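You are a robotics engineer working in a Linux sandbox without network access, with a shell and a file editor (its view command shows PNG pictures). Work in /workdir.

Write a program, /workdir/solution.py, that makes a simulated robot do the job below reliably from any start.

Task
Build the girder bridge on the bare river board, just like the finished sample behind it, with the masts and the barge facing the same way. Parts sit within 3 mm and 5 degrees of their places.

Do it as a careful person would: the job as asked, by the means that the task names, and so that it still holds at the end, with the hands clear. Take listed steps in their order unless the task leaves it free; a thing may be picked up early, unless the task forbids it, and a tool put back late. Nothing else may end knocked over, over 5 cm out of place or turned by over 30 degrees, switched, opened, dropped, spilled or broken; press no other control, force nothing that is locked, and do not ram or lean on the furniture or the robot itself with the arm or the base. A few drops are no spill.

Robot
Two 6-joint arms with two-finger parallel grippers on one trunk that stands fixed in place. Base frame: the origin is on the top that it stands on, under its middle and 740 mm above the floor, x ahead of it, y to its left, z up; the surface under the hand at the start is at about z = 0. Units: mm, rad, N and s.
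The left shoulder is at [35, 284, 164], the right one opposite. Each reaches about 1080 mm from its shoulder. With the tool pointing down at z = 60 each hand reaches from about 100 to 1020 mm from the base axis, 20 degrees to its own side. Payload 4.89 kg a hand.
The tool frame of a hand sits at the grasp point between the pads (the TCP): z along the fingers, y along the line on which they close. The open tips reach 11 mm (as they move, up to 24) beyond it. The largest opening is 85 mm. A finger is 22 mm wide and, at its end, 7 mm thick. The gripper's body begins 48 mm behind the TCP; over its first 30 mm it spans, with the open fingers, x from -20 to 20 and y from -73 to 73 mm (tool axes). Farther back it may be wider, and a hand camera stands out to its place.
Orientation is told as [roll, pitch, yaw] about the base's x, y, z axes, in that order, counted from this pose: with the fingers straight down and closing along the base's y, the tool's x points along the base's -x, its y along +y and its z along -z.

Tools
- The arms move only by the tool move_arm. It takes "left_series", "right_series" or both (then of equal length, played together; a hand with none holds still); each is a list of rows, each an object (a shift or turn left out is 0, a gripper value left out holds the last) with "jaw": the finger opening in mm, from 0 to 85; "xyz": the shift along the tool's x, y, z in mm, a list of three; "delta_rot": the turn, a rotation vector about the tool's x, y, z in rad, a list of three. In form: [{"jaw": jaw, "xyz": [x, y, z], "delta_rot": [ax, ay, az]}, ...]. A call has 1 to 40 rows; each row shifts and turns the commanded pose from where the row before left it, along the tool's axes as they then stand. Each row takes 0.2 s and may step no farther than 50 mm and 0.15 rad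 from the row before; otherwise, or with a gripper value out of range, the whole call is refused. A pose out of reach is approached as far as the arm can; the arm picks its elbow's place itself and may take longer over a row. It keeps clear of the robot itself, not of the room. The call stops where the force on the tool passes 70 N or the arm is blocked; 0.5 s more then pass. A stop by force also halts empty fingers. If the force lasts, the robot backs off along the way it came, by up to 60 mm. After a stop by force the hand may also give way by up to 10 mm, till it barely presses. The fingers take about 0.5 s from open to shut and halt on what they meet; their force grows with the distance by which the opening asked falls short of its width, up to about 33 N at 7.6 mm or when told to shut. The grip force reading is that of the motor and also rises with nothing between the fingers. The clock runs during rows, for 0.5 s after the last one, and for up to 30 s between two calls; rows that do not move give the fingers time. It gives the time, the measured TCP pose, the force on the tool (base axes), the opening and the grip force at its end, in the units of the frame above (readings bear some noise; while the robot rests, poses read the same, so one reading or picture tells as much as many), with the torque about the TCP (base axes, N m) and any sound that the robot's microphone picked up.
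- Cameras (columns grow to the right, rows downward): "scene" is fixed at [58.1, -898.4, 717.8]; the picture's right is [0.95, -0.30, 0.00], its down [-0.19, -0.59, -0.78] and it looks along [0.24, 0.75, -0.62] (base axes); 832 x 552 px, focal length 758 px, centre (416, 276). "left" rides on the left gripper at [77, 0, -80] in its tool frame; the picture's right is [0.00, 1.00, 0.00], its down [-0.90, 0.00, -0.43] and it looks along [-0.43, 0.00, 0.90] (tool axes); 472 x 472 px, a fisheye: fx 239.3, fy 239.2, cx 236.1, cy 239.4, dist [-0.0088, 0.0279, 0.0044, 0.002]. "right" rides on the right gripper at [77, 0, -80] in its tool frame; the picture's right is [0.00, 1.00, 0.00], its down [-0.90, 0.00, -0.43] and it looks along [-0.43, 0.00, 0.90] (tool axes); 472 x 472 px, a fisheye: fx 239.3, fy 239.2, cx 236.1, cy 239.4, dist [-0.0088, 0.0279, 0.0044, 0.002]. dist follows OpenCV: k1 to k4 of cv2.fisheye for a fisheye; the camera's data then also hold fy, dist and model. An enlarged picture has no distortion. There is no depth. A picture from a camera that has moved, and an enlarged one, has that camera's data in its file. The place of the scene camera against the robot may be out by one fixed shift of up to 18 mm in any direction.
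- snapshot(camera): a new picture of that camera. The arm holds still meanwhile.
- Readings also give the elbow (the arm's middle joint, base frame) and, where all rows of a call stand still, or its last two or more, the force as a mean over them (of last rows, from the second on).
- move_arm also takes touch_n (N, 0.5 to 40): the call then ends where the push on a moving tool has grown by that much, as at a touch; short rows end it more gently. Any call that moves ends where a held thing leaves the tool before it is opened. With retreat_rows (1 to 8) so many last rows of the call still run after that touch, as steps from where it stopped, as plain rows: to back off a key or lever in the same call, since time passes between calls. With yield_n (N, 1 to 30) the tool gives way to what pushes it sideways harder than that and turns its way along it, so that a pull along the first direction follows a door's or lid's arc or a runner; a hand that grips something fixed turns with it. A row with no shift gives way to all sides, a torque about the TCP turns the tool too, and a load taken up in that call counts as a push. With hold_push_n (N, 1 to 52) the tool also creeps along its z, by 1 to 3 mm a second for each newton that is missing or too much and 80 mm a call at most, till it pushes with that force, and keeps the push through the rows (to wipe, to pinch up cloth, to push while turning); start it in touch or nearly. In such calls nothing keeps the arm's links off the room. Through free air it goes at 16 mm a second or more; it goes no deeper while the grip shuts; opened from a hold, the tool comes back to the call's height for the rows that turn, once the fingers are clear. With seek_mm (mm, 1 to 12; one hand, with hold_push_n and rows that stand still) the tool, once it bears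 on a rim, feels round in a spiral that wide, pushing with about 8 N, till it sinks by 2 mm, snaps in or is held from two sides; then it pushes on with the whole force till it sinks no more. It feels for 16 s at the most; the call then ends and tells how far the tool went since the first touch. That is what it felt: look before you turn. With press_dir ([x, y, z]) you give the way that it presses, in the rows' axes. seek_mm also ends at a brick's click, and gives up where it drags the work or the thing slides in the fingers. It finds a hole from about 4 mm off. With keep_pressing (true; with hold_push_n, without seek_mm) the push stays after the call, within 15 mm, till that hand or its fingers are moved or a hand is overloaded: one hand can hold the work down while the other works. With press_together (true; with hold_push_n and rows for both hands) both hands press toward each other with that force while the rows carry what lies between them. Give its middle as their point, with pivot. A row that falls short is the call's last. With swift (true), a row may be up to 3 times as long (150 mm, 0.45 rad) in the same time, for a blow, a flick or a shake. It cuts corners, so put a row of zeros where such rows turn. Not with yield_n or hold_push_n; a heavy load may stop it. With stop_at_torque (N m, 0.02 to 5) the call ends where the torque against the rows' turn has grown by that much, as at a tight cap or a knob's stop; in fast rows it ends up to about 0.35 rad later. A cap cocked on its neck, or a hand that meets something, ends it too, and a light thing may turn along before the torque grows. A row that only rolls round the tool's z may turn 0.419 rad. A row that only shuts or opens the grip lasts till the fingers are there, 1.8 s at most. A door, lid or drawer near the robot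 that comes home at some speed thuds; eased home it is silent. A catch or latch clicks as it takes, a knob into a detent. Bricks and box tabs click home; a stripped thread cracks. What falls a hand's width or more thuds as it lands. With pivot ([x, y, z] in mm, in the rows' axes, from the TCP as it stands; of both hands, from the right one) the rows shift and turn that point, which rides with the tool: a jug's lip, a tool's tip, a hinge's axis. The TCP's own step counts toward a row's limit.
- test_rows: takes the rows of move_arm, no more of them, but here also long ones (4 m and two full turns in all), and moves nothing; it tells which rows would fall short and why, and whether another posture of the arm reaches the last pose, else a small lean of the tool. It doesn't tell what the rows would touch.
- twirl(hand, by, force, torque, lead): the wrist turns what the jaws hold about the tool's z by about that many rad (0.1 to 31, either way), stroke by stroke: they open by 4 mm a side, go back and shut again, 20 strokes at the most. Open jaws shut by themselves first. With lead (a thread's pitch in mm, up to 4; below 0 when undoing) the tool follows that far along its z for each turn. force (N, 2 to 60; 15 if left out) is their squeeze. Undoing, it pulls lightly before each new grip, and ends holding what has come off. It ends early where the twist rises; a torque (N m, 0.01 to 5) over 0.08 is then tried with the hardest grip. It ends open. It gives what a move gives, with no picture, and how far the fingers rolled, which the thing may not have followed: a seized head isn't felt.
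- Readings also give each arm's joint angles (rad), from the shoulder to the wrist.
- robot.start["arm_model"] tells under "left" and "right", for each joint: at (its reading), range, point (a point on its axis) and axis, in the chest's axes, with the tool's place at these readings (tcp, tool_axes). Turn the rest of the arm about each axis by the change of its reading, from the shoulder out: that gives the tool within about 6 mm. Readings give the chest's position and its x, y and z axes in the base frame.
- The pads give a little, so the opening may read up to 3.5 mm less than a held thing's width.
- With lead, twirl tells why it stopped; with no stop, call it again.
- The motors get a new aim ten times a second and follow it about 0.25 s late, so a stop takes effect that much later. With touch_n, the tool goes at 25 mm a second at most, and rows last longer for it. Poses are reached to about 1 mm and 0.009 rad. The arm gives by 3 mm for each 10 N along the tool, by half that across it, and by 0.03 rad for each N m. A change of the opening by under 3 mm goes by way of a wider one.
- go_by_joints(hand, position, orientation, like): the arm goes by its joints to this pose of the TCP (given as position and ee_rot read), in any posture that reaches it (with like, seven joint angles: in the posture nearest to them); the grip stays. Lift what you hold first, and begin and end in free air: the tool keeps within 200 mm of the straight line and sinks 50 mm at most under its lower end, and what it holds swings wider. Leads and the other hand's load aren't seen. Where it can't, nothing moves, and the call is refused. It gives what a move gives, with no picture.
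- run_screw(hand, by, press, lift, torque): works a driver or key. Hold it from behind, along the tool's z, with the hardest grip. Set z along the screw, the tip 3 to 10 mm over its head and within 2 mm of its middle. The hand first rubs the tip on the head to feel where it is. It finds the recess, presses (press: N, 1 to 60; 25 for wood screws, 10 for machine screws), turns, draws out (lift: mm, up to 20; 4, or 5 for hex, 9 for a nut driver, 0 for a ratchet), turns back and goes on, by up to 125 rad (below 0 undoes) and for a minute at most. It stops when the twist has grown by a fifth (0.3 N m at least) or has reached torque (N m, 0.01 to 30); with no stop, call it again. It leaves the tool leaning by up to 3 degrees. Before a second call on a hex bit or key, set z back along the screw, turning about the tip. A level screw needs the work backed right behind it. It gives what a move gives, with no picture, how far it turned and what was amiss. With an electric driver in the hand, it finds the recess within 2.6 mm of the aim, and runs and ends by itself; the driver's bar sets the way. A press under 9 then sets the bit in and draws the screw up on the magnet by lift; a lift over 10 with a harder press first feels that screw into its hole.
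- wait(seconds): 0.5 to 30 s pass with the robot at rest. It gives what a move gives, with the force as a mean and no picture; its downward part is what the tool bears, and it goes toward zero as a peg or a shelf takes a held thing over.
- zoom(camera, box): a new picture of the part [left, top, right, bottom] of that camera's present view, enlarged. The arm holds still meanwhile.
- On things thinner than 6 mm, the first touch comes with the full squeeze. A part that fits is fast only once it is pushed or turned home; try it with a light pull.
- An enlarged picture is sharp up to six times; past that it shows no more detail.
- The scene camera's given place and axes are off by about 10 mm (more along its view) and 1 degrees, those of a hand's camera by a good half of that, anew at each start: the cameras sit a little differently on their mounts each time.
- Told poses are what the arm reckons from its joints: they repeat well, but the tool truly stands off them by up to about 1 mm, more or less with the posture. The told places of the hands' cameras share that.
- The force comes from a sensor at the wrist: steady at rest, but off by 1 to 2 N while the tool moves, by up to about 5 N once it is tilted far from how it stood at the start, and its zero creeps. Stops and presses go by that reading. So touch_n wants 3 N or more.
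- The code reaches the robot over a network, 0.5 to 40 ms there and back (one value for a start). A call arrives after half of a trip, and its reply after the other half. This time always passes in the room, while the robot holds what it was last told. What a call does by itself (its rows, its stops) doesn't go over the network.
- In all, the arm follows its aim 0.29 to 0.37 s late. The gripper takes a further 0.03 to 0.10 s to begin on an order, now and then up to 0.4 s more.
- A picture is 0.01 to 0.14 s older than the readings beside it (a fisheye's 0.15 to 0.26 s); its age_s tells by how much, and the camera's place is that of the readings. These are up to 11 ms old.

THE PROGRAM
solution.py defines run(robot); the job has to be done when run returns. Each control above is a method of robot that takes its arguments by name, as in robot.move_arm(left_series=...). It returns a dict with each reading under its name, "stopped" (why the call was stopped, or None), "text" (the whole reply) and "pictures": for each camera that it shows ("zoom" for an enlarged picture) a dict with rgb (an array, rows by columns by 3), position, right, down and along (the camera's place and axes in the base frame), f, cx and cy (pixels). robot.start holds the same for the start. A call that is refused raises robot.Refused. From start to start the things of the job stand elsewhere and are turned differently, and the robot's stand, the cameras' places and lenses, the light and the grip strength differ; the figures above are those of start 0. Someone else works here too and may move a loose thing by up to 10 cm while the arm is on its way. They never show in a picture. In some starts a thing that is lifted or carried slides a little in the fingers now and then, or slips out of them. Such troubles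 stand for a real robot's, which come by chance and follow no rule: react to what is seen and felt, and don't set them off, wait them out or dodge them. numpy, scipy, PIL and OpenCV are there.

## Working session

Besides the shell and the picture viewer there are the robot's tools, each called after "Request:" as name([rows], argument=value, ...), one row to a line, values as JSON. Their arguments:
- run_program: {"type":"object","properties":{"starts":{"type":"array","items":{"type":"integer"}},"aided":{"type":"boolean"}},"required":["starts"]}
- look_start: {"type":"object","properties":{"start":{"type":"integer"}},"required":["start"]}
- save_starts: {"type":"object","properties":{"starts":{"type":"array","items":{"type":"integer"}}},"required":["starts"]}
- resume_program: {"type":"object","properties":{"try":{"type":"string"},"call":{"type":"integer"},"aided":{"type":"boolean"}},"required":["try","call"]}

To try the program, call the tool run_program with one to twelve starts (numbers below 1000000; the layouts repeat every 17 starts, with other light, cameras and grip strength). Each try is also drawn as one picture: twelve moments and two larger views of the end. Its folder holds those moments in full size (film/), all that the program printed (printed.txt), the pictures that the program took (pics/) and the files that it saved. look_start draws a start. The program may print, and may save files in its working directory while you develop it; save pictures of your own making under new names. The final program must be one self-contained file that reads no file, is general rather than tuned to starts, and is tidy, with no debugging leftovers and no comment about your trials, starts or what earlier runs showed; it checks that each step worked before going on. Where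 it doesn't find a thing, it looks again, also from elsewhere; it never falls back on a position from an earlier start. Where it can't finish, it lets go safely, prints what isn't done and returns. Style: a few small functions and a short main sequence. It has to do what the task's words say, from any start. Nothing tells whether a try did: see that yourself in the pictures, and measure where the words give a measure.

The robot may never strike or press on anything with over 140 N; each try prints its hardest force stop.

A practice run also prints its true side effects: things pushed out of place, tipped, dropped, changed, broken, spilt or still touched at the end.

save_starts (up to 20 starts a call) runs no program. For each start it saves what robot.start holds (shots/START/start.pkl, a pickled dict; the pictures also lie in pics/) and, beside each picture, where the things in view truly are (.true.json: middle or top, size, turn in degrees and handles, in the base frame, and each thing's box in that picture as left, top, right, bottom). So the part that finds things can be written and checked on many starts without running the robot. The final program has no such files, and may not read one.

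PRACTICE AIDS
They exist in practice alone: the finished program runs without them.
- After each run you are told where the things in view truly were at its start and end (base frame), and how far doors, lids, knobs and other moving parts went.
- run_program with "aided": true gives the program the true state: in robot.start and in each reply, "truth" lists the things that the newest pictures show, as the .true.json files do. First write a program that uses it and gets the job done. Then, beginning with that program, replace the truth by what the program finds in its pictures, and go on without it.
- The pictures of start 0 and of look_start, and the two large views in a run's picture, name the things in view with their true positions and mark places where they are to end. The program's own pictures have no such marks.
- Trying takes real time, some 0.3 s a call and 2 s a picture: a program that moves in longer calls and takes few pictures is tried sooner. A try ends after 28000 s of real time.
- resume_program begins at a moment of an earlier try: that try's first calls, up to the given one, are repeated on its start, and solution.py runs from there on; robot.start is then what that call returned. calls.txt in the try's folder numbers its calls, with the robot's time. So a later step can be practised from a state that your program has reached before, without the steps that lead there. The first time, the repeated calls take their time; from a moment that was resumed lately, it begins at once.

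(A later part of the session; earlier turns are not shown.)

```bash
cd /workdir; cat src/p3_fit.py src/p3b_find.py src/p3c_fallen.py
```

```text
# ---------------------------------------------------------------- measuring by edges

CHANCE_MATCH, GOOD_MATCH, FAIR_MATCH, CLEAR_MATCH, SURE_MATCH = 0.55, 0.62, 0.7, 0.76, 0.85
HUES = {"wood": (0, 0), "stone": (-0.04, 0.11), "grey": (-0.15, 0.32), "green": (-0.45, 0.03),
        "red": (0.55, 0.12), "grass": (-0.3, -0.35), "water": (-0.45, 0.6)}


@dataclass
class View:
    """A picture without distortion, taken by a hand with its TCP at tool, past what blocks it."""
    rgb: np.ndarray
    f: float
    centre: np.ndarray
    hand: "Hand"
    tool: np.ndarray
    blocking: list

    @property
    def T(self):
        return self.tool @ self.hand.mount

    def project(self, points):
        local = apply(inv(self.T), points)
        return self.centre + self.f * local[..., :2] / np.maximum(local[..., 2:], 1.0)

    def holds(self, pixels, margin=0):
        return ((pixels >= margin) & (pixels < np.array(self.rgb.shape[1::-1]) - 1 - margin)).all(-1)

    def sample(self, pixels):
        if not pixels.size:
            return np.zeros((*pixels.shape[:2], 3))
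        return cv2.remap(self.rgb, pixels.astype(np.float32), None, cv2.INTER_LINEAR,
                         borderMode=cv2.BORDER_REPLICATE)

    def covered(self, bodies):
        """The pixels that show one of several (shape, pose) pairs."""
        mask = np.zeros(self.rgb.shape[:2], np.uint8)
        for shape, T in bodies:
            for points, _ in shape.solids:
                outline = cv2.convexHull(np.rint(self.project(apply(T, points))).astype(np.int32))
                cv2.fillConvexPoly(mask, outline, 1)
        return mask > 0

    def shows(self, part, others):
        """Whether most of a part is in the picture and not behind other things."""
        points, eye = apply(part.T, part.kind.shape.filling), self.T[:3, 3]
        reach = cast_all([*others, *self.blocking], eye, unit(points - eye))[0]
        return np.mean(self.holds(self.project(points), 8) & (reach > np.linalg.norm(points - eye, axis=1))) > 0.75

    def hues(self):
        """For each pixel the index of the nearest of HUES, which count from the table's own colour."""
        logs = np.log(cv2.GaussianBlur(self.rgb, (0, 0), 1) + 4)
        hue, wood = logs[..., ::2] - logs[..., 1:2], np.array([0.2, -0.45])
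        for radius in (0.2, 0.1, 0.05, 0.05):
            weights = self.rgb[..., 1] ** 2 * np.exp(-((hue - wood) ** 2).sum(2) / radius ** 2) + 1e-6
            wood = np.tensordot(weights, hue, 2) / weights.sum()
        distances = [((hue - wood - offset) ** 2).sum(2) for offset in HUES.values()]
        return np.argmin(distances, 0).astype(np.uint8)

    def tinted(self, names):
        """The pixels that may show one of these hues; stone in the shade looks like dark wood."""
        tinted = np.isin(self.hues, [list(HUES).index(name) for name in names])
        if "stone" in names:
            wood, light = self.hues == 0, cv2.GaussianBlur(self.rgb[..., 1], (0, 0), 1.5)
            total, weight = [ndimage.gaussian_filter(wood * light ** power, len(light) / 10) for power in (4, 3)]
            tinted |= wood & (light * weight < 0.68 * total)
        return tinted


def cast_all(bodies, eye, rays):
    """The nearest hit of each ray among several (shape, pose) pairs."""
    reach, normal, paint = map(np.array, zip(*[shape.cast(T, eye, rays) for shape, T in bodies]))
    first = reach.argmin(0), np.arange(len(rays))
    return reach[first], normal[first], paint[first]


def visible_edges(shape, T, view, others):
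    """Indices of the edge pieces of a shape that should show in a view."""
    eye = view.T[:3, 3]
    sight = unit(shape.mids - apply(inv(T), eye))
    left, right = (shape.left * sight).sum(1) < 0, (shape.right * sight).sum(1) < 0
    sharp = (shape.left * shape.right).sum(1) < 0.8
    keep = np.flatnonzero(((left != right) | (left & sharp))
                          & view.holds(view.project(apply(T, shape.mids)), 4))
    to_edge = apply(T, shape.mids[keep]) - eye
    aside = 0.15 * unit(np.cross(to_edge, shape.spans[keep] @ T[:3, :3].T))
    rays = unit(np.vstack([to_edge + aside, to_edge - aside]))
    reach, normal, paint = [a.reshape(2, len(keep), *a.shape[1:])
                            for a in cast_all([(shape, T), *others, *view.blocking], eye, rays)]
    distinct = ((paint[0] != paint[1]) | ((normal[0] * normal[1]).sum(1) < 0.9)
                | (abs(reach[0] - reach[1]) > 3))
    return keep[distinct & (abs(reach.min(0) - np.linalg.norm(to_edge, axis=1)) < 1.2)]


class Edges:
    """The colour steps that a view shows across a shape's edges, up to reach mm off."""

    def __init__(self, shape, T, view, others, reach):
        pieces = visible_edges(shape, T, view, others)
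        self.view, self.points = view, apply(T, shape.mids[pieces])
        self.scale = view.f / np.linalg.norm(apply(T, shape.middle) - view.T[:3, 3])
        spans = shape.spans[pieces] @ T[:3, :3].T
        run = view.project(self.points + spans / 2) - view.project(self.points - spans / 2)
        self.across = unit(run[:, ::-1] * [1, -1])
        self.weights = np.minimum(np.linalg.norm(run, axis=1) / self.scale / 5, 1)
        self.reach = int(reach * self.scale) + 3
        offsets = np.arange(-self.reach - 2, self.reach + 3)
        line = view.project(self.points)[:, None] + offsets[:, None] * self.across[:, None]
        colours = np.mean([view.sample(line + t * run[:, None])
                           for t in np.linspace(-0.42, 0.42, 9)], 0)
        step = (ndimage.gaussian_filter1d(colours, 0.9, axis=1, order=1)
                / (ndimage.gaussian_filter1d(colours, 3.0, axis=1) + 12))
        light = step.mean(2, keepdims=True)
        size = np.sqrt(light[..., 0] ** 2 + 6 * ((step - light) ** 2).sum(2))
        before, here, after = size[:, 1:-3], size[:, 2:-2], size[:, 3:-1]
        peak = (here > before) & (here >= after)
        self.offsets = offsets[2:-2] + peak * (after - before) / (
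            2 * abs(2 * here - before - after) + 1e-9)
        self.strengths = peak * here ** 2 / (here ** 2 + 0.025 ** 2)

    def slopes(self, frame):
        """How far the pieces move across themselves, in pixels, for a twist in a frame."""
        local = apply(inv(self.view.T), self.points)
        push = np.c_[self.across, -(self.across * local[:, :2]).sum(1) / local[:, 2]]
        push = self.view.f / local[:, 2:] * push @ self.view.T[:3, :3].T @ frame[:3, :3]
        return np.c_[push, np.cross(apply(inv(frame), self.points), push)]

    def votes(self, frame, twists, spread):
        """How well each of many twists lays the pieces on colour steps."""
        places = np.arange(-self.reach, self.reach + 1)
        bell = np.exp(-0.5 * ((places[:, None] - places) / max(spread * self.scale, 1)) ** 2)
        gains = np.minimum(self.strengths @ bell, 1) * self.weights[:, None]
        shifts = np.rint(twists @ self.slopes(frame).T).astype(int) + self.reach
        return gains[np.arange(len(gains)), shifts.clip(0, 2 * self.reach)].sum(1)

    def misses(self, spread):
        """For each piece, the offset of the steps near it and how sure they are."""
        near = self.strengths * np.exp(-0.5 * (self.offsets / max(spread * self.scale, 0.7)) ** 2)
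        total = near.sum(1)
        return (near * self.offsets).sum(1) / (total + 1e-9), total / (total + 0.3) * self.weights


SCATTER = np.random.default_rng(0).normal(size=(4000, 6)).clip(-2.3, 2.3)


def leeway(shape, slack, level=True):
    """The play of a thing that may be off by slack mm: on a level rest, or else in all ways."""
    turn = slack / max((shape.high - shape.middle)[:2 if level else 3])
    return np.array([slack, slack, 0.3, 0.001, 0.001, turn] if level else [slack] * 3 + [turn] * 3)


@dataclass
class Fit:
    """A pose of a shape; match is the share of the edges sought that the views show there."""
    T: np.ndarray
    match: float
    sought: float

    @property
    def evidence(self):
        """Weighs poses against each other, so that one gains nothing by hiding its edges."""
        return (self.match - CHANCE_MATCH) * (self.sought if self.match > CHANCE_MATCH else 1)


def best_of(fits):
    return max(fits, key=lambda found: found.evidence)


def fit(shape, T, views, others, play, frame=None):
    """The pose near T at which a shape's edges match the views.

    play tells how far it may be off in the axes of frame, as a twist.
    """
    frame = pose(*apply(T, shape.middle)) if frame is None else frame
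    views = [view for view in views if view.holds(view.project(apply(T, shape.mids))).any()]
    slack = max(*play[:3], *play[3:] * np.linalg.norm(shape.high - shape.middle) / 2)
    wide = [Edges(shape, T, view, others, 4 * slack) for view in views]
    moved = np.zeros(6)
    for narrowing in (1, 0.3):
        twists = moved + narrowing * SCATTER * play
        votes = sum(edges.votes(frame, twists, 0.35 * narrowing * slack) for edges in wide)
        moved = twists[np.argmax(votes - ((twists / play) ** 2).sum(1) / 8)]
    for spread in np.geomspace(max(slack / 5, 0.3), 0.2, 5):
        normal, pull, found, sought = np.diag(play ** -2.0), -moved / play ** 2, 0, 1e-9
        for view in views:
            edges = Edges(shape, frame @ twist(moved) @ inv(frame) @ T, view, others, 3 * spread)
            slopes, (offsets, sure) = edges.slopes(frame), edges.misses(spread)
            normal += slopes.T * sure @ slopes
            pull += slopes.T * sure @ offsets
            found, sought = found + sure.sum(), sought + 0.75 * edges.weights.sum()
        moved = moved + np.linalg.solve(normal, pull)
    return Fit(frame @ twist(moved) @ inv(frame) @ T, found / max(sought, 8), sought)


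def calibrate(hand, T, views):
    """Correct a camera's mount until its views of the board agree; gives the board's pose."""
    points, told = BOARD.shape.mids[::5], hand.mount
    doubt = np.array([10, 10, 1, 0.002, 0.002, 0.05, 8, 8, 8, 0.02, 0.02, 0.02])

    def errors(change, seen):
        hand.mount = told @ twist(change[6:])
        board = apply(T @ twist(change[:6]), points)
        return np.concatenate([change / doubt] + [(view.project(board) - pixels)[view.holds(pixels)].ravel()
                                                  for view, pixels in zip(views, seen)])

    change = np.zeros(12)
    for slack in (9, 3, 1):
        play = slack * np.array([1, 1, 1, 0.002, 0.002, 0.003])
        poses = [fit(BOARD.shape, T @ twist(change[:6]), [view], [], play).T for view in views]
        seen = [view.project(apply(board, points)) for view, board in zip(views, poses)]
        change = least_squares(errors, change, args=[seen], loss="soft_l1", f_scale=0.5, x_scale=doubt).x
        hand.mount = told @ twist(change[6:])
    return T @ twist(change[:6])


# ---------------------------------------------------------------- finding by colour

def hue_signs(shape, rest):
    """Points that show a certain hue where a shape lies at rest: inside it and round it."""
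    inside = apply(rest, shape.filling)
    ways = np.array(ring(0, 0, 0, 1, 24))
    outline = apply(rest, shape.mids) * [1, 1, 0]
    rim = outline[(outline @ ways.T).argmax(0)] + 7 * ways
    rim = np.vstack([rim, (rim + np.roll(rim, 1, 0)) / 2])
    rim[:, 2] = np.resize([0, inside[:, 2].max()], len(rim))
    hues = [shape.cast(rest, point + [0, 0, 500], np.array([[0, 0, -1.0]]))[2][0] for point in inside]
    hues = ["grey" if (shape.paints[0], hue) == ("red", "dark") else shape.paints[0] for hue in hues]
    return ([(point, hue, 0.6 / len(inside)) for point, hue in zip(inside, hues)]
            + [(point, "wood", 0.4 / len(rim)) for point in rim])


def hue_map(hue, z, views, masks, corner, cell, size):
    """A level map at a height: the share of the views that show a hue there."""
    plane = np.array([[cell, 0, corner[0]], [0, cell, corner[1]], [0, 0, z], [0, 0, 1]])
    tally = np.zeros((*size[::-1], 2), np.float32)
    for view, free in zip(views, masks):
        lens = np.array([[view.f, 0, view.centre[0]], [0, view.f, view.centre[1]], [0, 0, 1]])
        marks = np.dstack([(view.hues == list(HUES).index(hue)) & free, free]).astype(np.float32)
        tally += cv2.warpPerspective(marks, lens @ inv(view.T)[:3] @ plane, tuple(size),
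                                     flags=cv2.INTER_LINEAR | cv2.WARP_INVERSE_MAP)
    return (tally[..., 0] + 0.03) / (tally[..., 1] + 0.1)


def guesses(kind, rest, views, others, centre, reach):
    """The places within reach of a centre that look like a kind, best first, each as its scored poses."""
    low, high = np.subtract(centre[:2], reach), np.add(centre[:2], reach)
    points, hues, weights = zip(*hue_signs(kind.shape, rest))
    radius = np.linalg.norm(np.array(points)[:, :2], axis=1).max()
    cell = max(2.0, radius / 32)
    pad, (nx, ny) = int(radius / cell) + 1, np.ceil((high - low) / cell).astype(int)
    masks = [~view.covered([*others, *view.blocking]) for view in views]
    keys = [(hue, 4 * round(point[2] / 4)) for point, hue in zip(points, hues)]
    maps = {key: hue_map(*key, views, masks, low - pad * cell, cell, np.array([nx, ny]) + 2 * pad)
            for key in set(keys)}
    yaws = np.radians(np.arange(0, 360 / len(kind.yaws), 5))
    scores = np.zeros((len(yaws), ny, nx), np.float32)
    for score, yaw in zip(scores, yaws):
        cells = np.rint(apply(pose(yaw=yaw), points)[:, :2] / cell).astype(int) + pad
        for (i, j), key, weight in zip(cells, keys, weights):
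            score += weight * maps[key][j:j + ny, i:i + nx]
    free = np.ones((ny, nx), np.float32)
    for shape, T in others:
        cv2.fillConvexPoly(free, cv2.convexHull(np.int32((apply(T, shape.mids)[:, :2] - low) / cell)), 0)
    scores *= free
    best = scores.max(0)
    while best.max() > 0.5:
        j, i = np.unravel_index(best.argmax(), best.shape)
        near = np.s_[max(j - 15, 0):j + 16, max(i - 15, 0):i + 16]
        poses = []
        for first in range(0, len(yaws), 6):
            sector = scores[first:first + 6, near[0], near[1]]
            k, row, column = np.unravel_index(sector.argmax(), sector.shape)
            if sector.max() > best[j, i] - 0.08:
                spot = low + cell * np.array([near[1].start + column, near[0].start + row])
                poses.append((sector.max(), pose(*spot, 0, yaws[first + k]) @ rest))
        yield sorted(poses, key=lambda scored: -scored[0])
        best[near] = 0


def weighed(shape, found, others):
    """A fit, marked down where the shape would be sunk into something or hang in the air."""
    room = gaps(apply(found.T, shape.core), others)
    doubt = np.interp(room.min(), (-7, -2.5, 6, 12), (0.25, 0, 0, 0.15)) + np.mean(room[:len(shape.filling)] < -1) / 2
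    return replace(found, match=found.match - doubt)


def turned_right(kind, T, views, others, level=True):
    """Of a pose and the turns in which the part looks much the same, the one that fits best."""
    shape = kind.shape
    yaws = np.arange(0, 2 * np.pi / len(kind.yaws), np.pi / 6 if kind is MAST else np.pi)
    flips = [pose(), pose(z=shape.filling[:, 2].max(), roll=np.pi)][:1 if level else 2]
    fits = [fit(shape, T @ flip @ pose(yaw=yaw), views, others, leeway(shape, 2, level))
            for flip in flips for yaw in yaws]
    return best_of(weighed(shape, found, others) for found in fits)


def find(kind, views, others, centre, reach):
    """The pose of the thing within reach of a centre that is most like a kind, or None."""
    best, best_worth = None, 0
    for poses in itertools.islice(guesses(kind, pose(), views, others, centre, reach), 5):
        for score, T in poses:
            if score + SURE_MATCH > best_worth:
                found = fit(kind.shape, T, views, others, leeway(kind.shape, 4))
                if score + found.match > best_worth:
                    best, best_worth = found, score + found.match
    best = best and turned_right(kind, best.T, views, others)
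    return best.T if best and best.match > GOOD_MATCH else None


# ---------------------------------------------------------------- finding a part that has fallen

CELL = 2.0


def new_matter(hues, views, others, low, size):
    """For each cell of a block of space, how surely the views show something new of these hues in it."""
    cells = (low + CELL * np.indices(size).reshape(3, -1).T).astype(np.float32)
    ayes, votes = np.zeros((2, len(cells)), np.float32)
    for view in views:
        eye, coarse = view.T[:3, 3], np.indices(np.add(view.rgb.shape[:2], 3) // 4)
        flat = (4 * coarse[::-1].reshape(2, -1).T + 1.5 - view.centre) / view.f
        rays = unit(np.c_[flat, np.ones(len(flat))]) @ view.T[:3, :3].T
        reach, _, paint = cast_all([*others, *view.blocking], eye, rays)
        free = ndimage.minimum_filter(np.where(np.isin(paint, hues), 0, reach).reshape(coarse.shape[1:]), 3)
        pixels = view.project(cells)
        inside = np.flatnonzero(view.holds(pixels))
        columns, rows = np.rint(pixels[inside]).astype(int).T
        seen = np.linalg.norm(cells[inside] - eye, axis=1) < free[rows // 4, columns // 4] + 6
        votes[inside] += seen
        ayes[inside] += seen & view.tinted(hues)[rows, columns]
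    return ((ayes + 0.3) / (votes + 0.9)).reshape(size) ** 2


def likeness(shape, matter, low, poses):
    """For many poses, how well a shape fills the new matter and leaves its surroundings bare."""
    inside = shape.filling[:80]
    shell = inside + 14 * unit(SCATTER[:len(inside), :3]) * SCATTER[:len(inside), 3:4].clip(-1, 1)
    shell = np.vstack([shell, shape.middle + (inside - shape.middle) * 1.5])
    shell = shell[shape.distances(shell) > 3]
    points = poses[:, :3, :3] @ np.vstack([inside, shell]).T + poses[:, :3, 3:] - low[:, None]
    values = ndimage.map_coordinates(matter, points.transpose(1, 0, 2) / CELL, order=0)
    return values[:, :len(inside)].mean(1) - 0.5 * values[:, len(inside):].mean(1)


def climb(shape, matter, low, poses, stride, tipping=1):
    """Improve each of many poses by ever smaller random steps; gives them, best first, with their scores."""
    chance, scores = np.random.default_rng(0), likeness(shape, matter, low, poses)
    for size in np.geomspace(stride, 0.7, 150):
        steps = chance.normal(size=(len(poses), 6)) * leeway(shape, size, level=False) * (1, 1, 1, tipping, tipping, 1)
        steps *= chance.random(steps.shape) < 0.5
        trials = centred(shape, poses @ np.r_[shape.heart, 1] + np.c_[steps[:, :3], 0 * scores],
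                         Rotation.from_rotvec(steps[:, 3:]).as_matrix() @ poses[:, :3, :3])
        gains = likeness(shape, matter, low, trials) - scores
        poses, scores = np.where(gains[:, None, None] > 0, trials, poses), scores + gains.clip(0)
    order = np.argsort(-scores)
    return poses[order], scores[order]


def centred(shape, places, axes):
    """Many poses, given by the places of a shape's heart and by their axes."""
    poses = np.tile(np.eye(4), (len(axes), 1, 1))
    poses[:, :3, :3], poses[:, :3, 3] = axes, places[..., :3] - axes @ shape.heart
    return poses


def levelled(axes):
    """Axes turned so that the most upright of them is plumb."""
    steepest = axes[:, abs(axes[2]).argmax()]
    return Rotation.align_vectors([(0, 0, np.sign(steepest[2]))], [steepest])[0].as_matrix() @ axes


def tumbled(kind, views, others, centre, reach):
    """The few poses within reach of a centre in which a part that lies anyhow is most likely."""
    shape, low, chance = kind.shape, np.r_[centre[:2] - reach, 0], np.random.default_rng(0)
    hues = ["red", "grey"] if kind is BARGE else [shape.paints[0]]
    matter = new_matter(hues, views, others, low, (int(2 * reach / CELL),) * 2 + (85,))
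    cells = low + CELL * np.argwhere(matter > 0.5)
    if not len(cells):
        return []
    matter, axes = (matter + ndimage.gaussian_filter(matter, 1.5)) / 2, Rotation.random(20000, random_state=0)
    places = chance.choice(cells, len(axes)) - axes.apply(chance.choice(shape.filling, len(axes)) - shape.heart)
    poses = centred(shape, places, axes.as_matrix())
    poses, scores = climb(shape, matter, low, poses[np.argsort(-likeness(shape, matter, low, poses))[:400]], 10)
    poses, fits = poses[scores > scores[0] / 2], []
    for _ in range(3):
        if len(poses) and not any(found.match > FAIR_MATCH for found in fits):
            place, turns = apply(poses[0], shape.heart), Rotation.create_group("O").as_matrix()
            for axes, tipping in ((levelled(poses[0, :3, :3]), 0), (poses[0, :3, :3], 1)):
                turned, scores = climb(shape, matter, low, centred(shape, place, axes @ turns), 3, tipping)
                fits += [weighed(shape, fit(shape, T, views, others, leeway(shape, 2.5, level=False)), others)
                         for T in turned[scores > scores[0] - 0.15][:12]]
                note("  tumbled", show(turned[0]), scores[0], len(fits), max(f.match for f in fits))
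            poses = poses[np.linalg.norm(poses[:, :3] @ np.r_[shape.heart, 1] - place, axis=1) > 30]
    return [found.T for found in sorted(fits, key=lambda found: -found.evidence)[:3]]


def locate(part, views, others, centre, reach):
    """The best fit for a lost part within reach of a centre, however it lies."""
    options = [part.T, find(part.kind, views, others, centre, reach), *tumbled(part.kind, views, others, centre, reach)]
    fits = [turned_right(part.kind, T, views, others, level=False) for T in options if T is not None]
    note("  locate", part.kind.name, *[f"{show(f.T)} {f.match:.2f} {f.evidence:.0f}" for f in fits])
    return best_of(fits)
```

```bash
cd /workdir; cat src/p4_hand.py src/p5_bench.py
```

```text
# ---------------------------------------------------------------- the hands

DOWN = np.diag([-1.0, 1, -1, 1])
WIDE_OPEN, CLEARANCE = 85.0, 15
WRIST = pose(z=-242)
JOINT = np.array(ring(0, 0, -30, 62) + ring(0, 0, -50, 42) + ring(0, 0, -60, 18, 6))
UPPER_ARM = Shape([plate([(x, z) for x, z, _ in ring(0, 0, 0, 68)], (0, 210), "robot"),
                   box((0, 485), (78, 200), both(58), "robot")], piece=500)


class Trouble(Exception):
    """A step did not work."""


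def tip_length(width):
    """How far the fingertips reach beyond the TCP at an opening."""
    return np.sqrt(57.15 ** 2 - (width / 2 - 4.9) ** 2) - 32.6


def finger_boxes(width):
    tip = tip_length(width)
    links = [(11, 7.5, 38, 0), (7.5, 14, 44, 6), (18, 20, 60, 39), (16, 33, 60, 44)]
    return [box(both(x), (s * width / 2, s * (width / 2 + y)), (tip - back, tip - front), "hand")
            for x, y, back, front in links for s in both(1)] + [
        box(both(22), both(64 + width / 9), (-102, -50), "hand")]


@functools.cache
def fingers(width):
    return Shape(finger_boxes(width), piece=100)


@functools.cache
def hull(width):
    """Points all through the gripper and its camera."""
    body = [box(both(38), both(45), (-200, -70), "hand"), box((38, 105), both(15), (-130, -72), "hand"),
            box((-57, -38), both(15), (-130, -85), "hand")]
    tips = [(corners.clip((-99, -99, tip_length(width) - 4)), 3.5) for corners, _ in finger_boxes(width)[:2]]
    grids = [np.meshgrid(*[np.linspace(a, b, int((b - a) / step) + 2) for a, b in zip(corners.min(0), corners.max(0))])
             for corners, step in tips + [(corners, 8) for corners, _ in finger_boxes(width) + body]]
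    return np.vstack([np.reshape(grid, (3, -1)).T for grid in grids])


class Hand:
    """One arm: T is its TCP's pose; mount and held are its camera's and its load's, in the tool frame."""

    def __init__(self, robot, side):
        self.robot, self.side = robot, side
        self.base = np.add(robot.start["chest position"], robot.start["arm_model"][side]["point"][0])
        self.outward = np.sign(self.base[1])
        self.read(robot.start)
        self.lens = robot.start["pictures"][side]
        self.mount = inv(self.T) @ camera_pose(self.lens)
        self.told_axes = self.mount[:3, :3].copy()
        self.load = self.held = self.other = None
        self.failures = []

    def read(self, reply):
        self.T = pose(*reply[self.side + "_position"], *reply[self.side + "_ee_rot"][::-1]) @ DOWN
        self.force = np.array(reply[self.side + "_force"])
        self.elbow, self.width = reply[self.side + "_elbow"], reply[self.side + "_width"]

    def heading(self, wrist):
        """The direction of the arm's plane for a place of the wrist."""
        x, y = wrist[:2] - self.base[:2]
        return np.arctan2(y, x) + self.outward * np.arcsin(min(134 / np.hypot(x, y), 1))

    def posture(self, T):
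        """For a pose of the tool: radius, bearing and height of the wrist, and its three turns."""
        wrist = (T @ WRIST)[:3, 3]
        x, y = (wrist - self.base)[:2]
        turns = Rotation.from_matrix((pose(yaw=-self.heading(wrist)) @ T @ DOWN)[:3, :3]).as_euler("YXZ")
        return np.r_[np.hypot(x, y), np.arctan2(y, x), wrist[2], turns]

    def links(self, T):
        """For a pose of the tool: points along the wrist's links, up to the end of the forearm."""
        wrist = (T @ WRIST)[:3, 3]
        across = pose(yaw=self.heading(wrist))[:3, 1]
        knuckle = wrist - 100 * unit(np.cross(T[:3, 2], across))
        return np.vstack([wrist, np.linspace(knuckle, knuckle + 134 * self.outward * across, 3)])

    def upper_arm(self):
        heading = self.heading((self.T @ WRIST)[:3, 3])
        ahead, _, up = apply(pose(yaw=-heading), self.elbow - self.base)
        return UPPER_ARM, pose(*self.base, heading, -np.arctan2(up, ahead), np.pi * (self.outward > 0))

    def reaches(self, T):
        """Whether a pose is in the arm's range, clear of the other's shoulder and not past the trunk."""
        radius, *_, bend, spin = self.posture(T)
        line = np.linspace(T, T @ WRIST, 3)[:, :3, 3]
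        return (radius > 235 and abs(bend) < 1.15 and abs(spin) < 2.95
                and 152 < np.linalg.norm(self.links(T)[-1] - self.base) < 803
                and np.linalg.norm(line - self.other.base, axis=1).min() > 170
                and all(x > 90 or y * self.outward > 100 for x, y, _ in line))

    def reluctance(self, T):
        """The cost of a pose that is like those at which this hand has failed; infinite if it is one of them."""
        near = [max(1 - distance / 200 - angle, 0) for distance, angle in (gap(T, U) for U in self.failures)]
        return 8 * sum(near) if max(near, default=0) < 0.9 else np.inf

    def rest(self, radius):
        """A pose behind the table, out of the other arm's way."""
        return pose(*self.base[:2], 400, 2.55 * self.outward) @ pose(radius, 0, 0, 0.3 * self.outward) @ DOWN

    def arc(self, start, goal, step=40):
        """Poses that swing round the arm's base from start to goal, within the wrist's range."""
        a, b = self.posture(start), self.posture(goal)
        length = np.linalg.norm((b - a)[:5] * (1, max(a[0], b[0]), 1, 240, 240))
        count, poses = 2 + int(max(length / step, abs(b - a)[5] / 0.11)), []
        for radius, bearing, z, pitch, bend, spin in np.linspace(a, b, count):
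            wrist = np.r_[self.base[:2] + radius * np.array([np.cos(bearing), np.sin(bearing)]), z]
            poses.append(pose(*wrist, self.heading(wrist), pitch, bend) @ pose(yaw=spin) @ DOWN @ inv(WRIST))
        return poses

    def rows(self, poses, step=45, swing=0.14):
        """The rows that lead along straight lines through poses."""
        rows = []
        for start, goal in zip([self.T, *poses], poses):
            shift, turn = np.split(untwist(inv(start) @ goal), 2)
            count = int(max(np.linalg.norm(shift) / step, np.linalg.norm(turn) / swing)) + 1
            rows += [{"xyz": Rotation.from_rotvec(-turn * i / count).apply(shift / count).tolist(),
                      "delta_rot": (turn / count).tolist()} for i in range(count)]
        return rows

    def can_go(self, poses):
        """Whether the robot itself finds these poses in reach, one after the other."""
        rows = self.rows(poses[::-1][::len(poses) // 20 + 1][::-1], 1000, 3)
        return "fall short" not in self.robot.test_rows(**{self.side + "_series": rows})["text"]

    def move(self, *poses, jaw=None, step=45, **options):
        """Go through poses and come to rest; tells why the arm stopped early, if it did."""
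        rows = self.rows(poses, step) + [{"xyz": [0, 0, 0]}] * 3
        if jaw is not None:
            rows[0] = {**rows[0], "jaw": float(jaw)}
        for first in range(0, len(rows), 40):
            reply = self.robot.move_arm(**{self.side + "_series": rows[first:first + 40]}, **options)
            self.read(reply)
            if reply["stopped"]:
                return reply["stopped"]

    def go(self, *poses, **options):
        stopped = self.move(*poses, **options)
        if stopped:
            raise Trouble(f"the {self.side} arm stopped: {stopped}")

    def settle(self, T):
        """Come as near to a pose as the arm's steps allow."""
        for _ in range(4):
            self.go(T)
            if np.abs(self.T - T)[:2, 3].max() < 0.55 and gap(self.T, T)[1] < 0.007:
                return
        if gap(self.T, T)[0] > 3:
            raise Trouble(f"the {self.side} arm falls short")

    def feel_in(self):
        """Press the load down lightly and feel round for its pegs."""
        self.read(self.robot.move_arm(**{self.side + "_series": [{"xyz": [0, 0, 0]}] * 3}, hold_push_n=8,
                                      seek_mm=2.5, press_dir=(-self.T[2, :3]).tolist()))

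    def refresh(self):
        self.read(self.robot.wait(seconds=0.5))

    def set_jaw(self, width):
        self.read(self.robot.move_arm(**{self.side + "_series": [{"jaw": float(width)}] * 3}))

    @property
    def holding(self):
        return self.load is not None and self.width > 2

    @property
    def clearance(self):
        """How high the load is carried: should it slip, it drops out of the fingers and is not dragged."""
        points = apply(self.held, self.load.kind.shape.mids)
        return max(tip_length(self.width) - points[abs(points[:, 0]) < 40, 2].min(initial=99) + 4, CLEARANCE)

    def wrist(self, T):
        return np.vstack(self.links(T)[:, None] + JOINT)

    def outline(self, T):
        """Points all over the wrist, the gripper and what it holds, with the tool at T."""
        load = [apply(T @ self.held, self.load.kind.shape.mids)] if self.load else []
        return np.vstack([self.wrist(T), apply(T, hull(round(self.width))), *load])

    def facing(self, point, distance, yaw, pitch=0.0):
        """The pose from which the camera looks straight at a point."""
        camera = pose(*point, yaw, pitch) @ DOWN
        camera[:3, :3] = camera[:3, :3] @ self.mount[:3, :3]
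        return camera @ pose(z=-distance) @ inv(self.mount)

    def look(self, points):
        """An enlarged picture that shows the points, as far as a narrow one can."""
        local = apply(inv(self.T @ self.mount), points)
        flat = np.clip(local[:, :2] / np.maximum(local[:, 2:], 1), -0.9, 0.9)
        middle, half = (flat.min(0) + flat.max(0)) / 2, max(np.ptp(flat, axis=0).max() / 2, 0.17)
        corners = middle + half * np.array([[(x, y) for x in both(1)] for y in both(1)])
        off_axis = np.arctan(np.linalg.norm(corners, axis=-1, keepdims=True))
        bent = off_axis * np.polyval([*self.lens["dist"][::-1], 1], off_axis ** 2)
        pixels = self.lens["f"] * bent * unit(corners) + [self.lens["cx"], self.lens["cy"]]
        sides = pixels[:, 0, 0].max(), pixels[0, :, 1].max(), pixels[:, 1, 0].min(), pixels[1, :, 1].min()
        box = [int(np.clip(side, 0, len(self.lens["rgb"]))) for side in sides]
        picture = self.robot.zoom(camera=self.side, box=box)["pictures"]["zoom"]
        tool = self.T.copy()
        tool[:3, :3] = camera_pose(picture)[:3, :3] @ self.told_axes.T
        load = [(self.load.kind.shape, tool @ self.held)] if self.load else []
        return View(picture["rgb"].astype(np.float32), picture["f"],
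                    np.array([picture["cx"], picture["cy"]]) - 0.5, self, tool,
                    [(fingers(round(self.width)), tool), self.upper_arm(), self.other.upper_arm(), *load])


def camera_pose(picture):
    axes = np.transpose([picture[name] for name in ("right", "down", "along")])
    return twist(np.r_[picture["position"], Rotation.from_matrix(axes).as_rotvec()])



# ---------------------------------------------------------------- the bench

FOOT = Shape([post(62, 230), post(78, 30)], piece=100)
TRUNK = Shape([post(70, 130)], piece=100)
UNSEEN = Shape([box((150, 600), (680 * s, 1500 * s), (0, 320), "") for s in both(1)], piece=1000)
CRUISE = 100


class Relief:
    """How high things stand over the table, each made wider by a margin."""

    def __init__(self, bodies, margin):
        heights = np.zeros((1500, 1000), np.float32)
        solids = [apply(T, points) for shape, T in bodies for points, _ in shape.solids]
        for points in sorted(solids, key=lambda points: points[:, 2].max()):
            cv2.fillConvexPoly(heights, cv2.convexHull(self.cells(points)), points[:, 2].max())
        self.heights = cv2.dilate(heights, cv2.getStructuringElement(cv2.MORPH_ELLIPSE, (margin | 1,) * 2))

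    @staticmethod
    def cells(points):
        return np.rint(points[:, :2] / 2 + (400, 750)).astype(np.int32).clip(0, (999, 1499))

    def over(self, points):
        """How high things stand over each point."""
        return self.heights[tuple(self.cells(points).T[::-1])] - points[:, 2]

    def rise(self, points):
        """How far points have to go up to be clear."""
        return self.over(points).max()

    def headroom(self, points):
        """How far points have to go up to be well clear, also of things that may have been moved."""
        return max(self.rise(points) + CLEARANCE, CRUISE - points[:, 2].min())


class Bench:
    """The table: what is known to stand on it, and the ways of the hands over it.

    A part is in one of the places, or loose, or lost; the trimmings are the sample's barge and masts.
    Nothing may reach past x = back.
    """

    def __init__(self, robot):
        self.hands = left, right = Hand(robot, "left"), Hand(robot, "right")
        left.other, right.other = right, left
        self.board, self.sample = Part(BOARD, seat=pose()), Part(SAMPLE)
        self.places, self.loose, self.lost, self.trimmings = design(self.board), [], [], []
        self.active, self.back = self.hands[0], 580
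        self.setbacks, self.chance = 0, np.random.default_rng(0)

    @property
    def built(self):
        return [place for place in self.places if place.T is not None]

    def bodies(self, *skip):
        parts = [self.board, self.sample, *self.trimmings, *self.places, *self.loose]
        return ([(part.kind.shape, part.T) for part in parts if part.T is not None and part not in skip]
                + [(FOOT, pose(*hand.base[:2])) for hand in self.hands] + [(TRUNK, pose())])

    def relief(self, margin, *skip):
        """What the hands keep clear of: all that is known, and the back of the table far to either side."""
        unseen = [] if self.board.T is None else [(UNSEEN, pose(*self.board.T[:2, 3]))]
        return Relief(self.bodies(*skip) + unseen, margin)

    def whim(self):
        """A random cost that grows with the setbacks, so that what failed is not simply done again."""
        return min(self.setbacks, 6) * self.chance.random()

    def seated(self, place, T):
        distance, angle = gap(self.board.T @ place.seat, T)
        return distance < 2.5 and angle < 0.07

    def admit(self, kind, T):
        """Note a part that was seen at a pose."""
        for place, yaw in itertools.product(self.places, kind.yaws):
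            if place.kind is kind and place.T is None and self.seated(place, T @ pose(yaw=yaw)):
                place.T = T @ pose(yaw=yaw)
                return
        on_table = tilt_of(T) < 0.06 and T[2, 3] < 2
        self.loose.append(Part(kind, pose(*T[:2, 3], 0, yaw_of(T)) if on_table else T))

    def lose(self, part):
        """Note that a part is not where it was."""
        note("  lost", part.kind.name, show(part.T))
        self.lost.append(Part(part.kind, part.T))
        if part in self.loose:
            self.loose.remove(part)
        part.T = None

    def spots(self, step):
        """Points on the part of the table that the hands work over."""
        x, y = self.board.T[:2, 3]
        return np.array([(u, v, 0) for u in np.arange(130, x + 220, step) for v in y + np.arange(-400, 401, step)
                         if np.hypot(u, v) > 240])

    def raised(self, hand, T):
        return pose(z=max(self.relief(24).headroom(hand.outline(T)), 0)) @ T

    def withdraw(self, hand):
        """Lift an empty hand clear of everything and open it."""
        hand.go(self.raised(hand, hand.T), step=20)
        hand.set_jaw(WIDE_OPEN)

    def high_routes(self, hand, goal):
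        """Ways up, across and down to a goal: a level one, and one that is no higher than it has to be."""
        way, relief = hand.arc(hand.T, goal), self.relief(24)
        for T in way[1:]:
            T[0, 3] -= max(0, hand.outline(T)[:, 0].max() - self.back)
        heights = np.array(way)[:, 2, 3]
        needed = heights + [relief.headroom(hand.outline(T)) for T in way]
        return [[pose(z=max(lift, 0)) @ T for lift, T in zip(levels - heights, way)] + [goal]
                for levels in (max(*needed, *heights[[0, -1]]), ndimage.maximum_filter1d(needed, 5))]

    def low_routes(self, hand, goal):
        """Ways that keep a load just clear of what it passes, the shortest and lowest first."""
        relief, clearance = self.relief(10), hand.clearance
        direct = hand.arc(hand.T, goal, 14)
        middle, routes = direct[len(direct) // 2], []
        vias = [pose(*(spot - middle[:3, 3])[:2]) @ middle for spot in self.spots(70)]
        for via in [middle] + [via for via in vias if gap(via, middle)[0] < 280 and hand.reaches(via)]:
            way = hand.arc(hand.T, via, 14) + hand.arc(via, goal, 14)[1:]
            clouds = [hand.outline(T) for T in way]
            if max(cloud[:, 0].max() for cloud in clouds) < self.back + 10:
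                needed = [T[2, 3] + relief.rise(cloud) + clearance for T, cloud in zip(way, clouds)]
                lifts = ndimage.maximum_filter1d(needed, 3) - [T[2, 3] for T in way]
                heights = lifts + [cloud[:, 2].min() for cloud in clouds]
                routes.append(((heights + 15).sum(), [pose(z=lift) @ T for lift, T in zip(lifts, way)] + [goal]))
        return [route for _, route in sorted(routes, key=lambda rated: rated[0])[:3]]

    def steer(self, hand, goal, jaw=None):
        """Bring a hand to a pose; tells whether there was a way."""
        if gap(hand.T, hand.rest(620))[0] < 20:
            hand.go(hand.rest(400))
        for route in (self.low_routes(hand, goal) if hand.load else []) + self.high_routes(hand, goal):
            if hand.can_go(route):
                hand.go(*route, jaw=jaw, step=16 if hand.load else 45)
                return True
        hand.failures.append(goal)
        return False

    def park(self, hand):
        if gap(hand.T, hand.rest(620))[0] > 20:
            if not self.steer(hand, hand.rest(400)):
                raise Trouble(f"the {hand.side} arm does not get out of the way")
            hand.go(hand.rest(620))

    def gets_to(self, hand, hover, tool):
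        """Whether the robot itself finds a way for a hand to a pose, by way of one above it."""
        if hand.reluctance(tool) < np.inf:
            self.park(hand.other)
            if any(hand.can_go([*route, tool]) for route in self.high_routes(hand, hover)):
                return True
            hand.failures.append(tool)
        return False

    def nearest(self, point):
        """The hand to send to a point; the one at work is preferred."""
        return min(self.hands, key=lambda hand: np.linalg.norm(point - hand.base) - 300 * (hand is self.active))

    def travel(self, hand, goal, jaw=None):
        """Give a hand the table to itself and bring it to a pose; tells whether it could."""
        if not hand.reaches(goal) or hand.outline(goal)[:, 0].max() > self.back:
            return False
        self.park(hand.other)
        self.active = hand
        return self.steer(hand, goal, jaw)

    def views(self, hand, vantages, points, count):
        """Views of points from so many of the vantages, each raised till it is clear."""
        views = []
        for T in vantages:
            if len(views) < count and self.travel(hand, self.raised(hand, T)):
                views.append(hand.look(points))
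        return views

    def views_round(self, aim, half, stances, count):
        """Views of the surroundings of a point from so many stances: distance, yaw and pitch."""
        first, views = self.nearest(aim), []
        for hand in (first, first.other):
            if 2 * len(views) < count:
                vantages = [hand.facing(aim, *stance) for stance in stances]
                views += self.views(hand, vantages, around(aim, half), count - len(views))
        return views
```

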